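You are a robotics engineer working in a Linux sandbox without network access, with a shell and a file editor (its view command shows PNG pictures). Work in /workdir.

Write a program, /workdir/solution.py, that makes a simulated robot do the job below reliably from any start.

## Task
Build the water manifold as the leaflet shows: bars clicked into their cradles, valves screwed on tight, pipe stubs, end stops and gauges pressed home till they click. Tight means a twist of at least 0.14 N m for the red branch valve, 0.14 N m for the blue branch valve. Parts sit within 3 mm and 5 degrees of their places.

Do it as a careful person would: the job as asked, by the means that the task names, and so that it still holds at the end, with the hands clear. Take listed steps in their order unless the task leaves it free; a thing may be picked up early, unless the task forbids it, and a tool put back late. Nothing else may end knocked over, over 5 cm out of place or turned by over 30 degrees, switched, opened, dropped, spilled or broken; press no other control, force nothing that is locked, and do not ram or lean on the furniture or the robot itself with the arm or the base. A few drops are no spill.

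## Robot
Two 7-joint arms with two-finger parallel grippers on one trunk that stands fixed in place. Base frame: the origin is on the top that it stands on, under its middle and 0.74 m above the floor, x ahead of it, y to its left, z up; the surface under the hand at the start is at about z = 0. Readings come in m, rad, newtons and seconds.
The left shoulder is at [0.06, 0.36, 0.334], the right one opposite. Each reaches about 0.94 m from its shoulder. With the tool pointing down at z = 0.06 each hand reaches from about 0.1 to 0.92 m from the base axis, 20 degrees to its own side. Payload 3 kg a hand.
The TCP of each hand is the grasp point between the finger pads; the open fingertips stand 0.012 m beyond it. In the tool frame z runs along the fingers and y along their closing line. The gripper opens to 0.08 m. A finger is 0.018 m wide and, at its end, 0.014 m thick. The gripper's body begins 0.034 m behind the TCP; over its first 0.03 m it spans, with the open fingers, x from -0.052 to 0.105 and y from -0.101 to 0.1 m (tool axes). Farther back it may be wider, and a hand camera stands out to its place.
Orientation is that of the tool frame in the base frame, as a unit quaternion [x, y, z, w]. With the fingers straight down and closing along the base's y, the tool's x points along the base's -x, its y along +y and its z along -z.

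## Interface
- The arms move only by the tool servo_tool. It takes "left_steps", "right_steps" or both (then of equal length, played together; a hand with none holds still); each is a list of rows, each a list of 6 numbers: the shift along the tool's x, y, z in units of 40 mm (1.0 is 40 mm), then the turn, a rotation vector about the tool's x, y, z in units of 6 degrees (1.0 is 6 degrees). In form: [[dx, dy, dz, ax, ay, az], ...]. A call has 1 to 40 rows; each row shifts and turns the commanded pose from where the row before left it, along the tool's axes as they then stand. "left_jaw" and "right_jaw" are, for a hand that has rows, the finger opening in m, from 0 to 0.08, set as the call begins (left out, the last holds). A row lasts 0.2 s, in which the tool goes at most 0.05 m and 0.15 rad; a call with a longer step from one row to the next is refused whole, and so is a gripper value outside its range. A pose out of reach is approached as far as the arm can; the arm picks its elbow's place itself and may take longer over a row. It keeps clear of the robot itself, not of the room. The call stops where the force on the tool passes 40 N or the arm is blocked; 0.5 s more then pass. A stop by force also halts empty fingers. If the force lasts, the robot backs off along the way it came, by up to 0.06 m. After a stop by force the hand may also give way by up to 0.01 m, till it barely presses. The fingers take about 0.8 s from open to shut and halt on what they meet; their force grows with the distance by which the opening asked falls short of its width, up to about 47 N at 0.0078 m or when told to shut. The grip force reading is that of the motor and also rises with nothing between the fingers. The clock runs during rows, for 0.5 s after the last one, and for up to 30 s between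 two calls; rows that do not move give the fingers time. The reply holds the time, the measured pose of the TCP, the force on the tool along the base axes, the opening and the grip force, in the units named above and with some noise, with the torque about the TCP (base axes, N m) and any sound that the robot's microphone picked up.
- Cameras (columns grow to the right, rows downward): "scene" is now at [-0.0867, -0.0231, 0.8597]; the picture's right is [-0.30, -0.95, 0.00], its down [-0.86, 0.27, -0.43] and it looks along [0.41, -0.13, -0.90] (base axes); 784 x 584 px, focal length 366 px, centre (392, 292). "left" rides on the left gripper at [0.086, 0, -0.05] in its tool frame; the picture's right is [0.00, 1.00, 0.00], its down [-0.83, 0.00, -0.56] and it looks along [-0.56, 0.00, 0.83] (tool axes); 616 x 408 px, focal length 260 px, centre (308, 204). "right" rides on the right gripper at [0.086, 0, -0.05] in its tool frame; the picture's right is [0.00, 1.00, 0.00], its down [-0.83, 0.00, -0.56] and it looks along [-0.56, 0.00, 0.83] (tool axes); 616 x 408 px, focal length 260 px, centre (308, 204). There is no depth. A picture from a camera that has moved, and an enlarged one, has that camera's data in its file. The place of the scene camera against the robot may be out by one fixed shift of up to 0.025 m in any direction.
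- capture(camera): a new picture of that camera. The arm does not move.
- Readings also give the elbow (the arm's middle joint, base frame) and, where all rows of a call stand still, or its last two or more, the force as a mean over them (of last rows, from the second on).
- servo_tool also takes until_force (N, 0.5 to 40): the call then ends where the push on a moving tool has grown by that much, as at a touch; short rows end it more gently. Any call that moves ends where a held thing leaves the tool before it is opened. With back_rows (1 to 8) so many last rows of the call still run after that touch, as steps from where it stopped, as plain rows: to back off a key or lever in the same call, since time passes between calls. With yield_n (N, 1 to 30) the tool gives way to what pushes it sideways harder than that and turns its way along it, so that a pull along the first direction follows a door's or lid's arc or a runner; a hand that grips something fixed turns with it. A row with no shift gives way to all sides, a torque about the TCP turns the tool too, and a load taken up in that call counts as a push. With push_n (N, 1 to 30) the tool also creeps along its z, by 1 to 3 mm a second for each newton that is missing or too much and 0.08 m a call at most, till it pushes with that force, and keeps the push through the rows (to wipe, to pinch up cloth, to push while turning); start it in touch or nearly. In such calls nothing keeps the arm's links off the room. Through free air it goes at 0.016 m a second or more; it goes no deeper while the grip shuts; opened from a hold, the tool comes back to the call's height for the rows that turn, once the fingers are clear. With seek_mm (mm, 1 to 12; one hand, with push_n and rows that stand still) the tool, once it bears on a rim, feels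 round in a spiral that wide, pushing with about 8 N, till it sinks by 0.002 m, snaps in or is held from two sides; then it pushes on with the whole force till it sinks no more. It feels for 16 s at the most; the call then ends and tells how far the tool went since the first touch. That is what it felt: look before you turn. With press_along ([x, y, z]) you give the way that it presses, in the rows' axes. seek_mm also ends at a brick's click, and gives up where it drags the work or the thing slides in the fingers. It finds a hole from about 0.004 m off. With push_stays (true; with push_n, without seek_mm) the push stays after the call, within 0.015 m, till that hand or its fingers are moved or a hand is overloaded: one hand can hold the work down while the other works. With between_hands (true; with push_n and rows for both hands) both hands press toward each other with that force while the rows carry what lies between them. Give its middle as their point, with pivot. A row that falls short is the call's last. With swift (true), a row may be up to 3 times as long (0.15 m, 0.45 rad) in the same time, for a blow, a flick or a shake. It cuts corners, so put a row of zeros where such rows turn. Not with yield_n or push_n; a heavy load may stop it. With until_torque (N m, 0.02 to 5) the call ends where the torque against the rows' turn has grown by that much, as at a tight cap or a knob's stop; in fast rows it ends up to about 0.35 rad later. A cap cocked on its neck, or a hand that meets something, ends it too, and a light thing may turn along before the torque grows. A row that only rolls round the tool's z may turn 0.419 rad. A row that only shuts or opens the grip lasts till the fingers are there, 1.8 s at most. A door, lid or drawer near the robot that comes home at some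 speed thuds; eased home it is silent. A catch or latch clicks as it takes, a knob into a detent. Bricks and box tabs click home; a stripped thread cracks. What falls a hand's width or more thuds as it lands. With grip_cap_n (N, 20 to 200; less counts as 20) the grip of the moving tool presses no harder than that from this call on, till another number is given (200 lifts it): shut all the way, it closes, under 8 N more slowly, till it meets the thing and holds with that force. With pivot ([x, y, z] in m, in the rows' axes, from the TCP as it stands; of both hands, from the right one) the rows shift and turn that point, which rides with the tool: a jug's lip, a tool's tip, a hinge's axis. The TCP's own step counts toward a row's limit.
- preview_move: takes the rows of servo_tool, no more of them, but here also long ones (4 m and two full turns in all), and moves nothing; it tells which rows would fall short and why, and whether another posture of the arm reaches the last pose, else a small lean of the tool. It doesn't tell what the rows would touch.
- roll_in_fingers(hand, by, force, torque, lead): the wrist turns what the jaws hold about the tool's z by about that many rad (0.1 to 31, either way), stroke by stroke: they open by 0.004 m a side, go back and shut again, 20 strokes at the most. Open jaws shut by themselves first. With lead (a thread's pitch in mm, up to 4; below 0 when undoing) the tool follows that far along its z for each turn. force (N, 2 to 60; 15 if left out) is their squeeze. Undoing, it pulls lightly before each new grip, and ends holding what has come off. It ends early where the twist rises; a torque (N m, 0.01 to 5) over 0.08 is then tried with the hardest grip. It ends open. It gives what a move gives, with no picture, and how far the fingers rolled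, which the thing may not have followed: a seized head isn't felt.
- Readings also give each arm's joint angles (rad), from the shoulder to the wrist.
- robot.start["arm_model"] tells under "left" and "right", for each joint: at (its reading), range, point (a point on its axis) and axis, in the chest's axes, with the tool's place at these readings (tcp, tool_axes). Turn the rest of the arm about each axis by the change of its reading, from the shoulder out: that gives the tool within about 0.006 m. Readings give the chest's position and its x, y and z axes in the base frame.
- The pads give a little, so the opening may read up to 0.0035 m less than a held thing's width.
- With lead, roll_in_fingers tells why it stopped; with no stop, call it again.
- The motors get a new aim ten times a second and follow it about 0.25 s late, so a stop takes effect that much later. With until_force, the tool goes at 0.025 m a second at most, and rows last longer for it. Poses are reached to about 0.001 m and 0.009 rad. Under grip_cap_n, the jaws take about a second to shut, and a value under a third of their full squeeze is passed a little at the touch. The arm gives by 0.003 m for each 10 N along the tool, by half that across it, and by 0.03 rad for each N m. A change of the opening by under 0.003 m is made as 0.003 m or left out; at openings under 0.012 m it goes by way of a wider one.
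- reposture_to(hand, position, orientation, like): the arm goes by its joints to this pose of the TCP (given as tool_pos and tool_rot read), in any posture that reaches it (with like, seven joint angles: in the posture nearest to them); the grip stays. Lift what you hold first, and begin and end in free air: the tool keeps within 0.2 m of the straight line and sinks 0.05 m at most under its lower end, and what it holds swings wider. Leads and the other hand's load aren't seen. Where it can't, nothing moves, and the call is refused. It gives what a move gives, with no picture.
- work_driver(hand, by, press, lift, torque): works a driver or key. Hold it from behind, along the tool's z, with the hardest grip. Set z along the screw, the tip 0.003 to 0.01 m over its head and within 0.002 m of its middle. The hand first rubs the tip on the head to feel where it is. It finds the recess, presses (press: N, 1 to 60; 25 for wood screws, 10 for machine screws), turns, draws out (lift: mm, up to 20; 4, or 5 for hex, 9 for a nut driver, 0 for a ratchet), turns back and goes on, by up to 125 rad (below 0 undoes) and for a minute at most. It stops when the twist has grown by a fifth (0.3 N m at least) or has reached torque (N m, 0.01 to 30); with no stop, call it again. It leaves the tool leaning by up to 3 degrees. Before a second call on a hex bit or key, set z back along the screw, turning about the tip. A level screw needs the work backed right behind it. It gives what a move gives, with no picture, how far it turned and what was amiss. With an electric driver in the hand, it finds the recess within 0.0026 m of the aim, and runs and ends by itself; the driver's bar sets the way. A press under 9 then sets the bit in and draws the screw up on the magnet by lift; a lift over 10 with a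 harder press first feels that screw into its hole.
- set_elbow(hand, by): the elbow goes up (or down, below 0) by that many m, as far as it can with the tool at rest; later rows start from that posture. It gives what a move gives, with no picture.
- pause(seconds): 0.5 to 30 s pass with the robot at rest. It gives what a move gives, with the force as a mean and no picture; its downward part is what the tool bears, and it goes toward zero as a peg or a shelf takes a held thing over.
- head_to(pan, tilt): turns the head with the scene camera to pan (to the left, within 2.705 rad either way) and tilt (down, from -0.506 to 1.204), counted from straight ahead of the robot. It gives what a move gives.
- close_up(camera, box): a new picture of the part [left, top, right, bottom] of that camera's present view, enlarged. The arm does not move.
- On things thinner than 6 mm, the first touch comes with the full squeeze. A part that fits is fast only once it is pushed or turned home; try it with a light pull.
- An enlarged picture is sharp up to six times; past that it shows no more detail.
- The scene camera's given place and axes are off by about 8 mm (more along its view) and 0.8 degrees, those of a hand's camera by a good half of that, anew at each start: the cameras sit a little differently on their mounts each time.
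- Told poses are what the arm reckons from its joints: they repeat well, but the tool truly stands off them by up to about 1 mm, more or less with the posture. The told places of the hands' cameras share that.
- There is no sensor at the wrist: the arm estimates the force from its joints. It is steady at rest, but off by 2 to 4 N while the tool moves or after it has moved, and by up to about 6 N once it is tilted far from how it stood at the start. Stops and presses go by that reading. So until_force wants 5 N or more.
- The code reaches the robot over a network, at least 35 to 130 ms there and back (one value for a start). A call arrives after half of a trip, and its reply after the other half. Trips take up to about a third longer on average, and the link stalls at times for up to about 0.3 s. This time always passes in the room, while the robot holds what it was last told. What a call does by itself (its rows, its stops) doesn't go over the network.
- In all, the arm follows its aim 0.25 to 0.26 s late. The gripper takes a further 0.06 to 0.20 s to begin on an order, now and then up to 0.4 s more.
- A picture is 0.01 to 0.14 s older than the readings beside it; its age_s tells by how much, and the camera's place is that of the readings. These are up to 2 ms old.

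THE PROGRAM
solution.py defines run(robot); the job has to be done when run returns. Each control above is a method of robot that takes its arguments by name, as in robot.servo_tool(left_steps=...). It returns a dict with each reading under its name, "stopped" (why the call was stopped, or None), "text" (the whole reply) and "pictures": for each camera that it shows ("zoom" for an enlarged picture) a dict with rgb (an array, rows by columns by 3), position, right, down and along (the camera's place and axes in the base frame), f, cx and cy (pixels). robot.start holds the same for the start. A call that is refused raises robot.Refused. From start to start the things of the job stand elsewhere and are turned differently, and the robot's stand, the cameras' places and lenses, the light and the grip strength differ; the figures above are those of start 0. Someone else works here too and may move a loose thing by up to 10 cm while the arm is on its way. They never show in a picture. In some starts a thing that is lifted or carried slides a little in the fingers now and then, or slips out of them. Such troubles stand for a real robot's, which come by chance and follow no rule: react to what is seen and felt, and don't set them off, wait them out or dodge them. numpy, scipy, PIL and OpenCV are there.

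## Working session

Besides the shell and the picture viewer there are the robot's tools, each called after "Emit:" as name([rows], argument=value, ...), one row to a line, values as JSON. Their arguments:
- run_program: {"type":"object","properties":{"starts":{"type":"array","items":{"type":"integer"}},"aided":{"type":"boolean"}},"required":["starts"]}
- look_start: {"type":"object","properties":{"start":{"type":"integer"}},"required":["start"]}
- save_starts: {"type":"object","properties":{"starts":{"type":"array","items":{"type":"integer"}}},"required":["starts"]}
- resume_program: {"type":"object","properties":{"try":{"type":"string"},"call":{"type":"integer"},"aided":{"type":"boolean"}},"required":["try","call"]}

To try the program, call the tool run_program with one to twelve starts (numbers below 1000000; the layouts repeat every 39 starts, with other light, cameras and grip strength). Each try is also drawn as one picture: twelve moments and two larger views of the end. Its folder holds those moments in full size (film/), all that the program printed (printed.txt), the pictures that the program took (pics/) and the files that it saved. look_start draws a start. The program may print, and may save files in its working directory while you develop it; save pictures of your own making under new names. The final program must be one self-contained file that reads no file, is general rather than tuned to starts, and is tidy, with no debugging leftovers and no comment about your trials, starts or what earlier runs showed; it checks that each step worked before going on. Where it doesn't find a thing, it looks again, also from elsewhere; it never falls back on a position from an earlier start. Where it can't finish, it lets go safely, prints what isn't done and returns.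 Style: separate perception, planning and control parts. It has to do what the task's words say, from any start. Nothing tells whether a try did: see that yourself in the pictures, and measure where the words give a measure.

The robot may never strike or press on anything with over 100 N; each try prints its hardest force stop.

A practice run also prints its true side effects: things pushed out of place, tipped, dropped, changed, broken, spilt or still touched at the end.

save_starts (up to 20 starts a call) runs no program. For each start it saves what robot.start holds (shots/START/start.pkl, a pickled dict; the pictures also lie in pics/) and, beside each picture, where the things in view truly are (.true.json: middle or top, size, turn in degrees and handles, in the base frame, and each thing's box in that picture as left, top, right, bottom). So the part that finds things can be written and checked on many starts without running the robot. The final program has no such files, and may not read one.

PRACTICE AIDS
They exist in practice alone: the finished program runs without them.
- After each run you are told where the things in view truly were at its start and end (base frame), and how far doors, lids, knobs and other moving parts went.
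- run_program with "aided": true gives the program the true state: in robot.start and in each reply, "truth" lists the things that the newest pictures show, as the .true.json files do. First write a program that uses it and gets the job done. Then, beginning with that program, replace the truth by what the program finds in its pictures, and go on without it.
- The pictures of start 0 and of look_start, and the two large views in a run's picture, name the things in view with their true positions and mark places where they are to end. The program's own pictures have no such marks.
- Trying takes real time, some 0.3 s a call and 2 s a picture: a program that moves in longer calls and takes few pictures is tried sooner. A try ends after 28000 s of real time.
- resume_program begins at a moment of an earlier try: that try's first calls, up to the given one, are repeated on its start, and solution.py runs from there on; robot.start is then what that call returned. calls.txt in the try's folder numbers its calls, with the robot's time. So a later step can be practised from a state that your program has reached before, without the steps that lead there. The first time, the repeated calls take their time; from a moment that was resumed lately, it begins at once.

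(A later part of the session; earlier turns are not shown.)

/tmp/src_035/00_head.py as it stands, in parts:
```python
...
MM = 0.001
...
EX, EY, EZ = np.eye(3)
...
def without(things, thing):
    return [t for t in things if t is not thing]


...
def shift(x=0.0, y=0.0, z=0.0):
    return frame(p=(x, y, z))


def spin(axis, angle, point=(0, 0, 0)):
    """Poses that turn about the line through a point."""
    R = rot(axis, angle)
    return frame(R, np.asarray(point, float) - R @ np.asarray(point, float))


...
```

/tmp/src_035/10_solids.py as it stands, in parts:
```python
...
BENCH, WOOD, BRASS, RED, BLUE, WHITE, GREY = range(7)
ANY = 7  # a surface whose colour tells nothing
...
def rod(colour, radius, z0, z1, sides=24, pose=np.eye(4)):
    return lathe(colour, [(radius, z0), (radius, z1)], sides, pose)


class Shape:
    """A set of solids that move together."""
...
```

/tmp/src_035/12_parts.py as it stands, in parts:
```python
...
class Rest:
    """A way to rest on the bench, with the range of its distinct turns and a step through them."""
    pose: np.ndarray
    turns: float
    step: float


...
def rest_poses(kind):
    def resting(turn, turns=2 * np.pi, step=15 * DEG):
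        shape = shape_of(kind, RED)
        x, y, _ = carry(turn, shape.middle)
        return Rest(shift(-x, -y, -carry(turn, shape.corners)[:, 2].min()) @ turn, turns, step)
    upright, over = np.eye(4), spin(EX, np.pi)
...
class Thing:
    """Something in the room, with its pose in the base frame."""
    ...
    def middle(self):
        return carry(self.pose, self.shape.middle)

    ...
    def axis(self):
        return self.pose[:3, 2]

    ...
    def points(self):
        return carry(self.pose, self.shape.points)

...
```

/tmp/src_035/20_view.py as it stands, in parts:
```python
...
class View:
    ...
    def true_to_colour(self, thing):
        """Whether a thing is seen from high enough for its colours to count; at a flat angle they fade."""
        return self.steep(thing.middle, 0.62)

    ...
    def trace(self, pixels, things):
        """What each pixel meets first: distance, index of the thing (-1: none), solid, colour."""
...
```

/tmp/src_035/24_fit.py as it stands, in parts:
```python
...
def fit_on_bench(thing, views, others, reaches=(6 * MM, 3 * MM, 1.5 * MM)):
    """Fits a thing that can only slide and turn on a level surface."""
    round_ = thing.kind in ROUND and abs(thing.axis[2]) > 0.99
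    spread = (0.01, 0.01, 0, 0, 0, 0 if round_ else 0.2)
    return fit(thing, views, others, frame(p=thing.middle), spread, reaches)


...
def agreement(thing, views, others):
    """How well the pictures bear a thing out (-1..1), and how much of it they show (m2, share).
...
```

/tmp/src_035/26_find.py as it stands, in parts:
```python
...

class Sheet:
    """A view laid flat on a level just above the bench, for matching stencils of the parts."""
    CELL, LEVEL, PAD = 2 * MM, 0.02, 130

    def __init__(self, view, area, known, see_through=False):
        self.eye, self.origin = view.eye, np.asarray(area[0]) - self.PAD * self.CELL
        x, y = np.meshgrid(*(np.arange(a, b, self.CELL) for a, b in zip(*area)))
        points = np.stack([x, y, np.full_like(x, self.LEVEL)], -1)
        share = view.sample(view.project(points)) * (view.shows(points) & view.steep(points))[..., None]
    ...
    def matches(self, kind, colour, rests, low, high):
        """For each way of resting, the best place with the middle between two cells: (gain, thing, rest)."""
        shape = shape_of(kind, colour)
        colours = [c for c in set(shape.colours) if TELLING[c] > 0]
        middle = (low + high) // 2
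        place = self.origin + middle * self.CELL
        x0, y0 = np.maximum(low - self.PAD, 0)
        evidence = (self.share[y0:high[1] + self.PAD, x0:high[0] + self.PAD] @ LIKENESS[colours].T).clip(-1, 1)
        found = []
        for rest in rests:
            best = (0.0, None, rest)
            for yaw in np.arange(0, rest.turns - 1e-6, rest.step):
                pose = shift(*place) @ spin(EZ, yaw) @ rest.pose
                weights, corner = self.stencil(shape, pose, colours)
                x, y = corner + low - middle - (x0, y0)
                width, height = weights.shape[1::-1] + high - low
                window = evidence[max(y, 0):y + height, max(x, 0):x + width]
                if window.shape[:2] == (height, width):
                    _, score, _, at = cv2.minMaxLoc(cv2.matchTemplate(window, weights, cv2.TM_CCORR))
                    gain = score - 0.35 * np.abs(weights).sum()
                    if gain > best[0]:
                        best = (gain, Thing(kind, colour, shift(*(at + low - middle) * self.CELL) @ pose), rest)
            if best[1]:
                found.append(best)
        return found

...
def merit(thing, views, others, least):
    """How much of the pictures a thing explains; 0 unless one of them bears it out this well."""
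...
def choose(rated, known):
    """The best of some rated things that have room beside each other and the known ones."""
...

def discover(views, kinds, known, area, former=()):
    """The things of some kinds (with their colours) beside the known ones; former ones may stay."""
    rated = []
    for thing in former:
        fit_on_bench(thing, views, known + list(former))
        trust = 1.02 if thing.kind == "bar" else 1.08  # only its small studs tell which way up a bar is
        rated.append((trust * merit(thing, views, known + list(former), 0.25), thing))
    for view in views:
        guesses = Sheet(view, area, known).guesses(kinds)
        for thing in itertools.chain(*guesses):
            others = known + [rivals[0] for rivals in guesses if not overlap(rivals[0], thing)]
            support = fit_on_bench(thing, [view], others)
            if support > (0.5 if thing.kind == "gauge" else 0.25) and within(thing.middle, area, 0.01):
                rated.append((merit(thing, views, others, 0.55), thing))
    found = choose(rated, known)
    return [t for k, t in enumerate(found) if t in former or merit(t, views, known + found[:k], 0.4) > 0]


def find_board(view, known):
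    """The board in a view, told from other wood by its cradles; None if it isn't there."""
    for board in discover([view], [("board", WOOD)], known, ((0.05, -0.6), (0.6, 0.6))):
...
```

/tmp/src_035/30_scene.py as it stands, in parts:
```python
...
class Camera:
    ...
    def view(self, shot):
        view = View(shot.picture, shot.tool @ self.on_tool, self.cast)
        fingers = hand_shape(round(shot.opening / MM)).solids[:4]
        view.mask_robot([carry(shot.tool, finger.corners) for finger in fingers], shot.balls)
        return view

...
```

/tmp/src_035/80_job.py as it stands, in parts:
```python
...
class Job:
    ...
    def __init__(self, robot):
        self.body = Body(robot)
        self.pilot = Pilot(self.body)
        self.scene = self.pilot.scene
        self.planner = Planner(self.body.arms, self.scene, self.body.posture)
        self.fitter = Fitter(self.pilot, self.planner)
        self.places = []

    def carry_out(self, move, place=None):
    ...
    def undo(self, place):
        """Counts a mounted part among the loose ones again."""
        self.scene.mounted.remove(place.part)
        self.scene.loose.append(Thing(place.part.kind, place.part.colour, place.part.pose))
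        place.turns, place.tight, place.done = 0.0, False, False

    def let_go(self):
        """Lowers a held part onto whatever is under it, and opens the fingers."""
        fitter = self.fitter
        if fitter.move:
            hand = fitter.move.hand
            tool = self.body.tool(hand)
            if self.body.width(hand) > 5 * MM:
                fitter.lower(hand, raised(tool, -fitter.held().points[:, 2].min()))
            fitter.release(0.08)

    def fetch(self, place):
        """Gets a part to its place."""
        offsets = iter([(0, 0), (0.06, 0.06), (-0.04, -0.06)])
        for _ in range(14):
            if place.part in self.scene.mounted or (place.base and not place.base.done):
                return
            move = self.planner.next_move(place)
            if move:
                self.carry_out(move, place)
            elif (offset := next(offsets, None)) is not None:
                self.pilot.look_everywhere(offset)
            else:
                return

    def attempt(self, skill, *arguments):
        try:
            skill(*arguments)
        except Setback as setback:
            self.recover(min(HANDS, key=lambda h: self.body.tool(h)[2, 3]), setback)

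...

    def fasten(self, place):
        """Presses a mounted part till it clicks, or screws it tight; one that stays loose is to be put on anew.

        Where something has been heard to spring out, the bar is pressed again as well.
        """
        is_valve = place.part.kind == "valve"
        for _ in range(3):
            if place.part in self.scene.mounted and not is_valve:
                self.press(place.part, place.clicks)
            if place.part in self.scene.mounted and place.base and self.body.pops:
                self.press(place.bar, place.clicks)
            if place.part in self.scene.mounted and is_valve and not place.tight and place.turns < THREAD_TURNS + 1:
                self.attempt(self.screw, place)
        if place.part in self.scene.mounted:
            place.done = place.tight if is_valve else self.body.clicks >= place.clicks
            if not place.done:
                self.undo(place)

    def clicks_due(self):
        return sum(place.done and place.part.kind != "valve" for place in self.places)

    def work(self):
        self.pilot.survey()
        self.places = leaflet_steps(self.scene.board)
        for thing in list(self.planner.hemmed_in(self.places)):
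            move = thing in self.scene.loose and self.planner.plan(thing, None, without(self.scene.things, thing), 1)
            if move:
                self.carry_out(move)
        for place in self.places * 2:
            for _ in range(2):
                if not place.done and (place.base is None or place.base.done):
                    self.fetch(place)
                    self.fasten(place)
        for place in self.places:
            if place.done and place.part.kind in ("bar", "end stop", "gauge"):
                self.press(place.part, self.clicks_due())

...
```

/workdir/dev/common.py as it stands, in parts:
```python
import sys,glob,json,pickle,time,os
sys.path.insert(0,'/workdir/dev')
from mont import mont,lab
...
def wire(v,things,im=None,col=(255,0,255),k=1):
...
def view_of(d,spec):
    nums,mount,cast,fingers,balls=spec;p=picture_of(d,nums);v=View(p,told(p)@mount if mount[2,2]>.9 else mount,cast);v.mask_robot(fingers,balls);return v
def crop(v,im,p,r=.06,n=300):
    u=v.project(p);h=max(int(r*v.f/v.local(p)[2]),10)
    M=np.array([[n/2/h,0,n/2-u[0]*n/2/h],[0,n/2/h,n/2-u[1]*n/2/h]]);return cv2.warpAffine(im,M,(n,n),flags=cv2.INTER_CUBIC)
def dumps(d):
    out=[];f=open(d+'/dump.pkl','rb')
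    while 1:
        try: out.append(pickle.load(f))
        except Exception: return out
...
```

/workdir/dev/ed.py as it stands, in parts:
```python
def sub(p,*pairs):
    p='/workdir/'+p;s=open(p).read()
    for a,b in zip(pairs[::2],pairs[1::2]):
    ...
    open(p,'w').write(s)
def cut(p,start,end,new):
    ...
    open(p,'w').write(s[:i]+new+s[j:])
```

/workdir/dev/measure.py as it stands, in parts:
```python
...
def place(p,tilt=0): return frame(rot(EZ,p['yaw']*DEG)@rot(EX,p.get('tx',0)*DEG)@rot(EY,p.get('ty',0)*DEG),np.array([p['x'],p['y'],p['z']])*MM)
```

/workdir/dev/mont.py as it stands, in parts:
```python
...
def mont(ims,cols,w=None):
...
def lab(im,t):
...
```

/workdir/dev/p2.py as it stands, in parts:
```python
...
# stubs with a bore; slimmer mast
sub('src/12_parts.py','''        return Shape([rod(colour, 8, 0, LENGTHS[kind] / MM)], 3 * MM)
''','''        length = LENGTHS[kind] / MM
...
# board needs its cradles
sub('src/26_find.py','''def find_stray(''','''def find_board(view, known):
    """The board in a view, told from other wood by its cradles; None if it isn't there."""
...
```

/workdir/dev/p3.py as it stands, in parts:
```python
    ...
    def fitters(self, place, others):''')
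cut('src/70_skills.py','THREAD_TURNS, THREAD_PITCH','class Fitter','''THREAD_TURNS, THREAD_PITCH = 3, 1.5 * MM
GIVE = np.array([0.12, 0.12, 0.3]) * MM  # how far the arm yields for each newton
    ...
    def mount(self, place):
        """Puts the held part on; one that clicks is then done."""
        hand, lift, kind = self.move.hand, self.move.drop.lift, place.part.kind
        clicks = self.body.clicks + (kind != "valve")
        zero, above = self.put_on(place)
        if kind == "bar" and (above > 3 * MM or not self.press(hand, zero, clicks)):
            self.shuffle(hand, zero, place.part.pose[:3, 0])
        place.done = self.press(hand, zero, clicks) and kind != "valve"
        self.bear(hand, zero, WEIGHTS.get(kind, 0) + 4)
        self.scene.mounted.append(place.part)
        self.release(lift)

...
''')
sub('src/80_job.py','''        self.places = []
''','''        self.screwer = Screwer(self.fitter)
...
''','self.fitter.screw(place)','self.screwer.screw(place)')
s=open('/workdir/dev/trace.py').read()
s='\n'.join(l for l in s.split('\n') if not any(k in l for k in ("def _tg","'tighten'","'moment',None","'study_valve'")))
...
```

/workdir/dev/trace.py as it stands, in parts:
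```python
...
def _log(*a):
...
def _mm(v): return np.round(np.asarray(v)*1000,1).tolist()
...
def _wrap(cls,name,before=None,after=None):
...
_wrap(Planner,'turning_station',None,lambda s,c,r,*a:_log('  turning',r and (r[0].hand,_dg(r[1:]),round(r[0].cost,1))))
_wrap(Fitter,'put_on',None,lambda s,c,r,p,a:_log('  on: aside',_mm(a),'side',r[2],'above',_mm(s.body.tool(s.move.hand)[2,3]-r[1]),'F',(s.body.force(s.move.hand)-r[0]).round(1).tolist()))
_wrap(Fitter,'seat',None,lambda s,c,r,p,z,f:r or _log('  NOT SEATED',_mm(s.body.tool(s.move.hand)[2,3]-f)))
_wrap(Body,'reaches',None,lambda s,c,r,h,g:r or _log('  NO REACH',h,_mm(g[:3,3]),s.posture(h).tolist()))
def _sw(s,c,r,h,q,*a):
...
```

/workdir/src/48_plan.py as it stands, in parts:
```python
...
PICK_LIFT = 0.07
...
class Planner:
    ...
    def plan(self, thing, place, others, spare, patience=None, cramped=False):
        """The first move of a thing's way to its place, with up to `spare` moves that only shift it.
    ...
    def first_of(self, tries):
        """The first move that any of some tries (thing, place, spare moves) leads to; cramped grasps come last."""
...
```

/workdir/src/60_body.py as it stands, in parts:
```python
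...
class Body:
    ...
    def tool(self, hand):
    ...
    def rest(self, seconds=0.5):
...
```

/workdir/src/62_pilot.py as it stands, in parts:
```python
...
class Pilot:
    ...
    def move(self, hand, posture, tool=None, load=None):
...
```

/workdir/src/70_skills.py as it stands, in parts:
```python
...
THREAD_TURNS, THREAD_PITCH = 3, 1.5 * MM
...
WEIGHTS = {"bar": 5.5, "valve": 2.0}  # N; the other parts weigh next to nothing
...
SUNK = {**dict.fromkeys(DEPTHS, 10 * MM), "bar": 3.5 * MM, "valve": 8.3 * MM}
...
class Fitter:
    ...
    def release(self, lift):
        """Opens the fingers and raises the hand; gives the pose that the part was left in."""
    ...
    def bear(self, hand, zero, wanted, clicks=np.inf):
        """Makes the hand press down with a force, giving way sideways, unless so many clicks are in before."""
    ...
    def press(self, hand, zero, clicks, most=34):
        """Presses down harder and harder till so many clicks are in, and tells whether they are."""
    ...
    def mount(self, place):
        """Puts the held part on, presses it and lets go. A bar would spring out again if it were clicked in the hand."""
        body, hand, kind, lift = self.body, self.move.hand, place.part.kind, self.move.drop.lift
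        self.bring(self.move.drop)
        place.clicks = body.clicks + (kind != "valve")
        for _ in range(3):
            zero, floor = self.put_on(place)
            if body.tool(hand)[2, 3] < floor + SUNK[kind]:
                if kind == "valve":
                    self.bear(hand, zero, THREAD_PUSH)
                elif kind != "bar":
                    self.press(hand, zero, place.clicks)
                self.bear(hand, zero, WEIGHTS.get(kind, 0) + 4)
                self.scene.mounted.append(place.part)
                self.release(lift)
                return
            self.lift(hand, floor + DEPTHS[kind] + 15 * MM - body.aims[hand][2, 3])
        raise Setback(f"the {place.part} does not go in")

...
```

```bash
cd /workdir && cat > /tmp/e2.py <<'E'
import sys;sys.path.insert(0,'/workdir/dev')
from ed import *
sub('src/70_skills.py','''        place.clicks = body.clicks + (kind != "valve")
''','''        clicks = body.clicks + (kind != "valve")
''','''                    self.press(hand, zero, place.clicks)
                self.bear(hand, zero, WEIGHTS.get(kind, 0) + 4)
''','''                    self.press(hand, zero, clicks)
                self.bear(hand, zero, WEIGHTS.get(kind, 0) + 4)
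                place.clicks = clicks
''')
sub('src/80_job.py','''        self.places = []
''','''        self.places, self.mendings = [], 0
''',
'''        """Counts a mounted part among the loose ones again."""
        self.scene.mounted.remove(place.part)
        self.scene.loose.append(Thing(place.part.kind, place.part.colour, place.part.pose))
        place.turns, place.tight, place.done = 0.0, False, False
''','''        """Counts a mounted part among the loose ones again, unless it is screwed on or carries another."""
        place.done = False
        if not place.turns and not any(p.base is place and p.part in self.scene.mounted for p in self.places):
            self.scene.mounted.remove(place.part)
            self.scene.loose.append(Thing(place.part.kind, place.part.colour, place.part.pose))
            place.clicks = 0
''',
'''        for _ in range(14):
            if place.part''','''        for _ in range(14):
            self.mend(place)
            if place.part''',
'fitter.release(0.08)','fitter.release(PICK_LIFT)',
'''            move = thing in self.scene.loose and self.planner.plan(thing, None, without(self.scene.things, thing), 1)
''','''            move = thing in self.scene.loose and self.planner.first_of([(thing, None, 1)])
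''')
cut('src/80_job.py','    def fasten(self, place):','    def clicks_due','''    def mend(self, place):
        """Presses the bars again, that of a place first, where a click is wanting and a thing was heard to spring out."""
        clicks = max(place.clicks, self.clicks_due())
        if self.body.clicks < clicks and self.mendings < 2 * self.body.pops:
            self.mendings += 1
            bars = [p.part for p in self.places if p.done and p.base is None]
            for bar in sorted(bars, key=lambda bar: bar is not place.bar):
                self.press(bar, clicks)

    def fasten(self, place):
        """Presses a mounted part till it clicks, or screws it tight. A bar that stays loose is to be put on anew."""
        is_valve = place.part.kind == "valve"
        for _ in range(3):
            if not is_valve:
                self.press(place.part, place.clicks)
            self.mend(place)
            if is_valve and place.part in self.scene.mounted and not place.tight and place.turns < 2 * THREAD_TURNS + 1:
                self.attempt(self.screw, place)
        if place.part in self.scene.mounted:
            place.done = place.tight if is_valve else self.body.clicks >= place.clicks
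            if not place.done and place.base is None:
                self.undo(place)

''')
sub('src/26_find.py','''def discover(views, kinds, known, area, former=()):''','''def end_stop_pose(stop, views, others):
    """How an end stop rests. Its outline is much the same every way, but there's a dark ring at its open end."""
    def gain(pose, trust):
        rival = Thing(stop.kind, stop.colour, pose)
        fit_on_bench(rival, views, others, (3 * MM, 1.5 * MM))
        score, size, _ = agreement(rival, views, others)
        brass, ring_size, _ = agreement(Thing(stop.kind, BRASS, rival.pose, ring), views, others)
        return trust * (score * size - 3 * brass * ring_size), rival.pose
    ring = Shape([rod(BRASS, 12.5, 1.8, 4.2), rod(ANY, 12.3, 0, 25)])
    views, others = sorted(views, key=lambda view: np.linalg.norm(view.eye - stop.middle))[:2], without(others, stop)
    on_spot = shift(*stop.middle[:2], stop.points[:, 2].min())
    rated = [gain(on_spot @ spin(EZ, yaw) @ rest.pose, 1.0) for rest in rest_poses(stop.kind) for yaw in rest.yaws]
    return max([gain(stop.pose, 1.05)] + rated, key=lambda r: r[0])[1]


def discover(views, kinds, known, area, former=()):''',
'''        trust = 1.02 if thing.kind == "bar" else 1.08  # only its small studs tell which way up a bar is
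        rated.append((trust * merit''','''        rated.append((TRUST.get(thing.kind, 1.08) * merit''',
'''    found = choose(rated, known)
    return [t for k, t in enumerate(found) if t in former or merit(t, views, known + found[:k], 0.4) > 0]
''','''    found = choose(rated, known)
    found = [t for k, t in enumerate(found) if t in former or merit(t, views, known + found[:k], 0.4) > 0]
    for stop in [t for t in found if t.kind == "end stop"]:
        stop.pose = end_stop_pose(stop, views, known + found)
    return found
''',
'''class Sheet:''','''# By how much a new guess must outdo what was seen before; only its small studs tell which way up a bar is.
TRUST = {"bar": 1.02, "end stop": 1.4}


class Sheet:''',
'for yaw in np.arange(0, rest.turns - 1e-6, rest.step):','for yaw in rest.yaws:')
sub('src/12_parts.py','''    """A way to rest on the bench, with the range of its distinct turns and a step through them."""
    pose: np.ndarray
    turns: float
    step: float
''','''    """A way to rest on the bench, with the turns in which it is worth trying."""
    pose: np.ndarray
    yaws: np.ndarray
''','''.min()) @ turn, turns, step)''','''.min()) @ turn, np.arange(0, turns - 1e-6, step))''')
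sub('dev/trace.py',"_wrap(Fitter,'put_on',None,lambda s,c,r,p,a:_log('  on: aside',_mm(a),'side',r[2],'above',","_wrap(Fitter,'ease_in',lambda s,h,z,f,d:(s.body.tool(h)[2,3]-f,s.body.tool(h)[:3,3]),lambda s,c,r,h,z,f,d:c[0]>SUNK['bar'] and _log('  EASED from',_mm(c[0]),'way',d.round(1).tolist(),'moved',_mm(s.body.tool(h)[:3,3]-c[1])))\n_wrap(Fitter,'put_on',None,lambda s,c,r,p:_log('  on:' if s.body.tool(s.move.hand)[2,3]-r[1]<SUNK[p.part.kind] else '  NOT SEATED','above',",
"_wrap(Fitter,'seat',None,lambda s,c,r,p,z,f:r or _log('  NOT SEATED',_mm(s.body.tool(s.move.hand)[2,3]-f)))\n","")
E
python3 /tmp/e2.py && cat > dev/t_es2.py <<'E'
from common import *
ims=[];t0=time.time();N=0
for d in sys.argv[1:]:
  for tag,n,specs,things,extra in dumps(d):
    if tag!='update' or not specs or not extra: continue
    T=[Thing(*t) for t in things];p=extra[0]
    S=[t for t in T if t.kind=='end stop' and t.middle[2]<.03 and np.linalg.norm(t.middle[:2]-p[:2])<.11]
    if not S: continue
    views=[view_of(d,s) for s in specs]
    for s in S:
        us=[v for v in views if v.true_to_colour(s)]
        if agreement(s,us,T)[2]<.4: continue
        fit_on_bench(s,views,T)
        if merit(s,views,T,.25)<=0: continue
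        a=s.axis.copy();t1=time.time();s.pose=end_stop_pose(s,views,T);N+=1
        if s.axis[2]<.9 or a[2]<.9:
            print(d[-2:],n,s.middle,a,s.axis,'%.1fs'%(time.time()-t1));v=min(views,key=lambda v:np.linalg.norm(v.eye-s.middle))
            ims.append(lab(crop(v,wire(v,[s],col=(0,255,0)),s.middle,.028,130),'%s %d'%(d[-2:],n)))
print(N,time.time()-t0)
if ims: cv2.imwrite('v/a.png',mont(ims[:60],12))
E
timeout 550 python3 dev/t_es2.py runs/035_start6 | cut -c1-110 | awk 'NR<22 || NR%6==0'
```

```text
t6 1542 [ 0.485 -0.308  0.012] [0. 0. 1.] [-0.713 -0.701  0.   ] 0.2s
t6 1888 [ 0.53  -0.318  0.012] [0. 0. 1.] [-0.382  0.924  0.   ] 0.3s
t6 1963 [ 0.55  -0.414  0.012] [0. 0. 1.] [-0.937  0.35   0.   ] 0.2s
t6 1970 [ 0.532 -0.315  0.012] [0. 0. 1.] [ 0.03 -1.    0.  ] 0.2s
t6 2035 [ 0.55  -0.415  0.012] [0. 0. 1.] [-0.935  0.355  0.   ] 0.2s
t6 2132 [ 0.546 -0.412  0.012] [0. 0. 1.] [ 0.968 -0.252  0.   ] 0.2s
t6 2132 [ 0.547 -0.384  0.012] [0. 0. 1.] [ 0.344 -0.939  0.   ] 0.2s
t6 2152 [ 0.547 -0.414  0.012] [0. 0. 1.] [0.258 0.966 0.   ] 0.2s
t6 2212 [ 0.544 -0.407  0.012] [0. 0. 1.] [0.115 0.993 0.   ] 0.4s
t6 2235 [ 0.547 -0.351  0.012] [0. 0. 1.] [0.958 0.287 0.   ] 0.2s
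t6 2235 [ 0.547 -0.415  0.012] [0. 0. 1.] [0.254 0.967 0.   ] 0.2s
t6 2296 [ 0.55  -0.406  0.012] [0. 0. 1.] [-0.542  0.84   0.   ] 0.4s
t6 2318 [ 0.548 -0.351  0.012] [0. 0. 1.] [0.932 0.362 0.   ] 0.2s
t6 2318 [ 0.547 -0.415  0.012] [0. 0. 1.] [0.23  0.973 0.   ] 0.2s
t6 2376 [ 0.548 -0.406  0.012] [0. 0. 1.] [-0.929  0.369  0.   ] 0.4s
t6 2487 [ 0.548 -0.352  0.012] [0. 0. 1.] [0.957 0.289 0.   ] 0.2s
t6 2487 [ 0.548 -0.414  0.012] [0. 0. 1.] [0.248 0.969 0.   ] 0.2s
t6 2553 [ 0.549 -0.408  0.012] [0. 0. 1.] [-0.173  0.985  0.   ] 0.4s
t6 2575 [ 0.55  -0.351  0.012] [0. 0. 1.] [0.193 0.981 0.   ] 0.2s
t6 2596 [ 0.56  -0.372  0.012] [0. 0. 1.] [-0.02 -1.    0.  ] 0.2s
t6 2632 [ 0.562 -0.373  0.012] [-0.312  0.95   0.   ] [-0.312  0.95   0.   ] 0.2s
t6 2695 [ 0.318 -0.724  0.012] [0. 0. 1.] [-0.999 -0.053  0.   ] 0.2s
t6 2741 [ 0.318 -0.725  0.012] [-1.   -0.03  0.  ] [-0.095  0.995  0.   ] 0.2s
t6 2797 [ 0.318 -0.724  0.012] [0. 0. 1.] [-0.998 -0.055  0.   ] 0.2s
t6 2853 [ 0.319 -0.725  0.012] [-0.999 -0.05   0.   ] [-0.109  0.994  0.   ] 0.2s
t6 3032 [ 0.318 -0.724  0.012] [0. 0. 1.] [-0.999 -0.044  0.   ] 0.2s
t6 3088 [ 0.318 -0.725  0.012] [-0.999 -0.042  0.   ] [-0.114  0.993  0.   ] 0.2s
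t6 3144 [ 0.318 -0.724  0.012] [0. 0. 1.] [-0.998 -0.057  0.   ] 0.2s
t6 3200 [ 0.318 -0.725  0.012] [-0.999 -0.051  0.   ] [-0.121  0.993  0.   ] 0.2s
```

View /workdir/v/a.png

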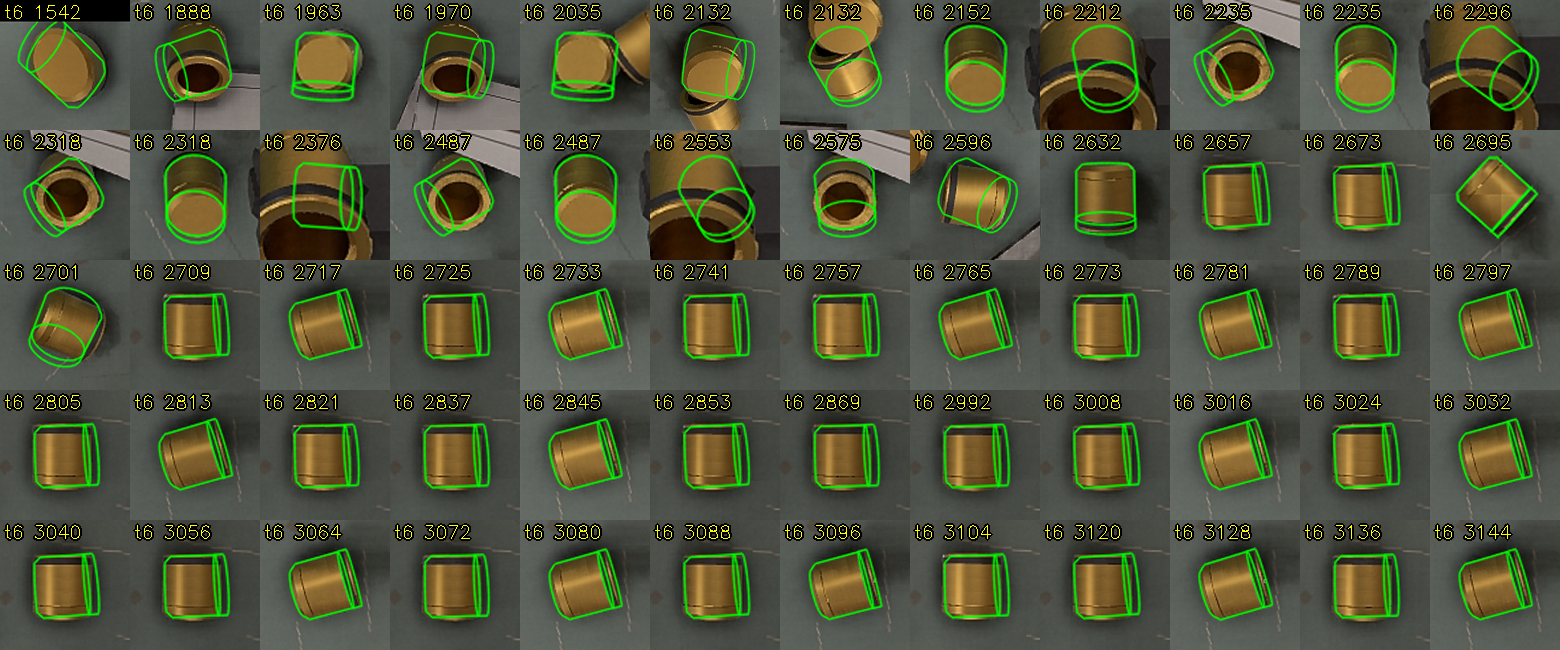

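```bash
cd /workdir && wc -l src/*.py
```

```text
   124 src/00_head.py
    82 src/10_solids.py
   158 src/12_parts.py
   124 src/20_view.py
   203 src/24_fit.py
   280 src/26_find.py
    99 src/30_scene.py
   142 src/40_kin.py
   178 src/42_room.py
    66 src/44_station.py
   133 src/46_grasp.py
   327 src/48_plan.py
   169 src/60_body.py
   140 src/62_pilot.py
   372 src/70_skills.py
   165 src/80_job.py
  2762 total
```

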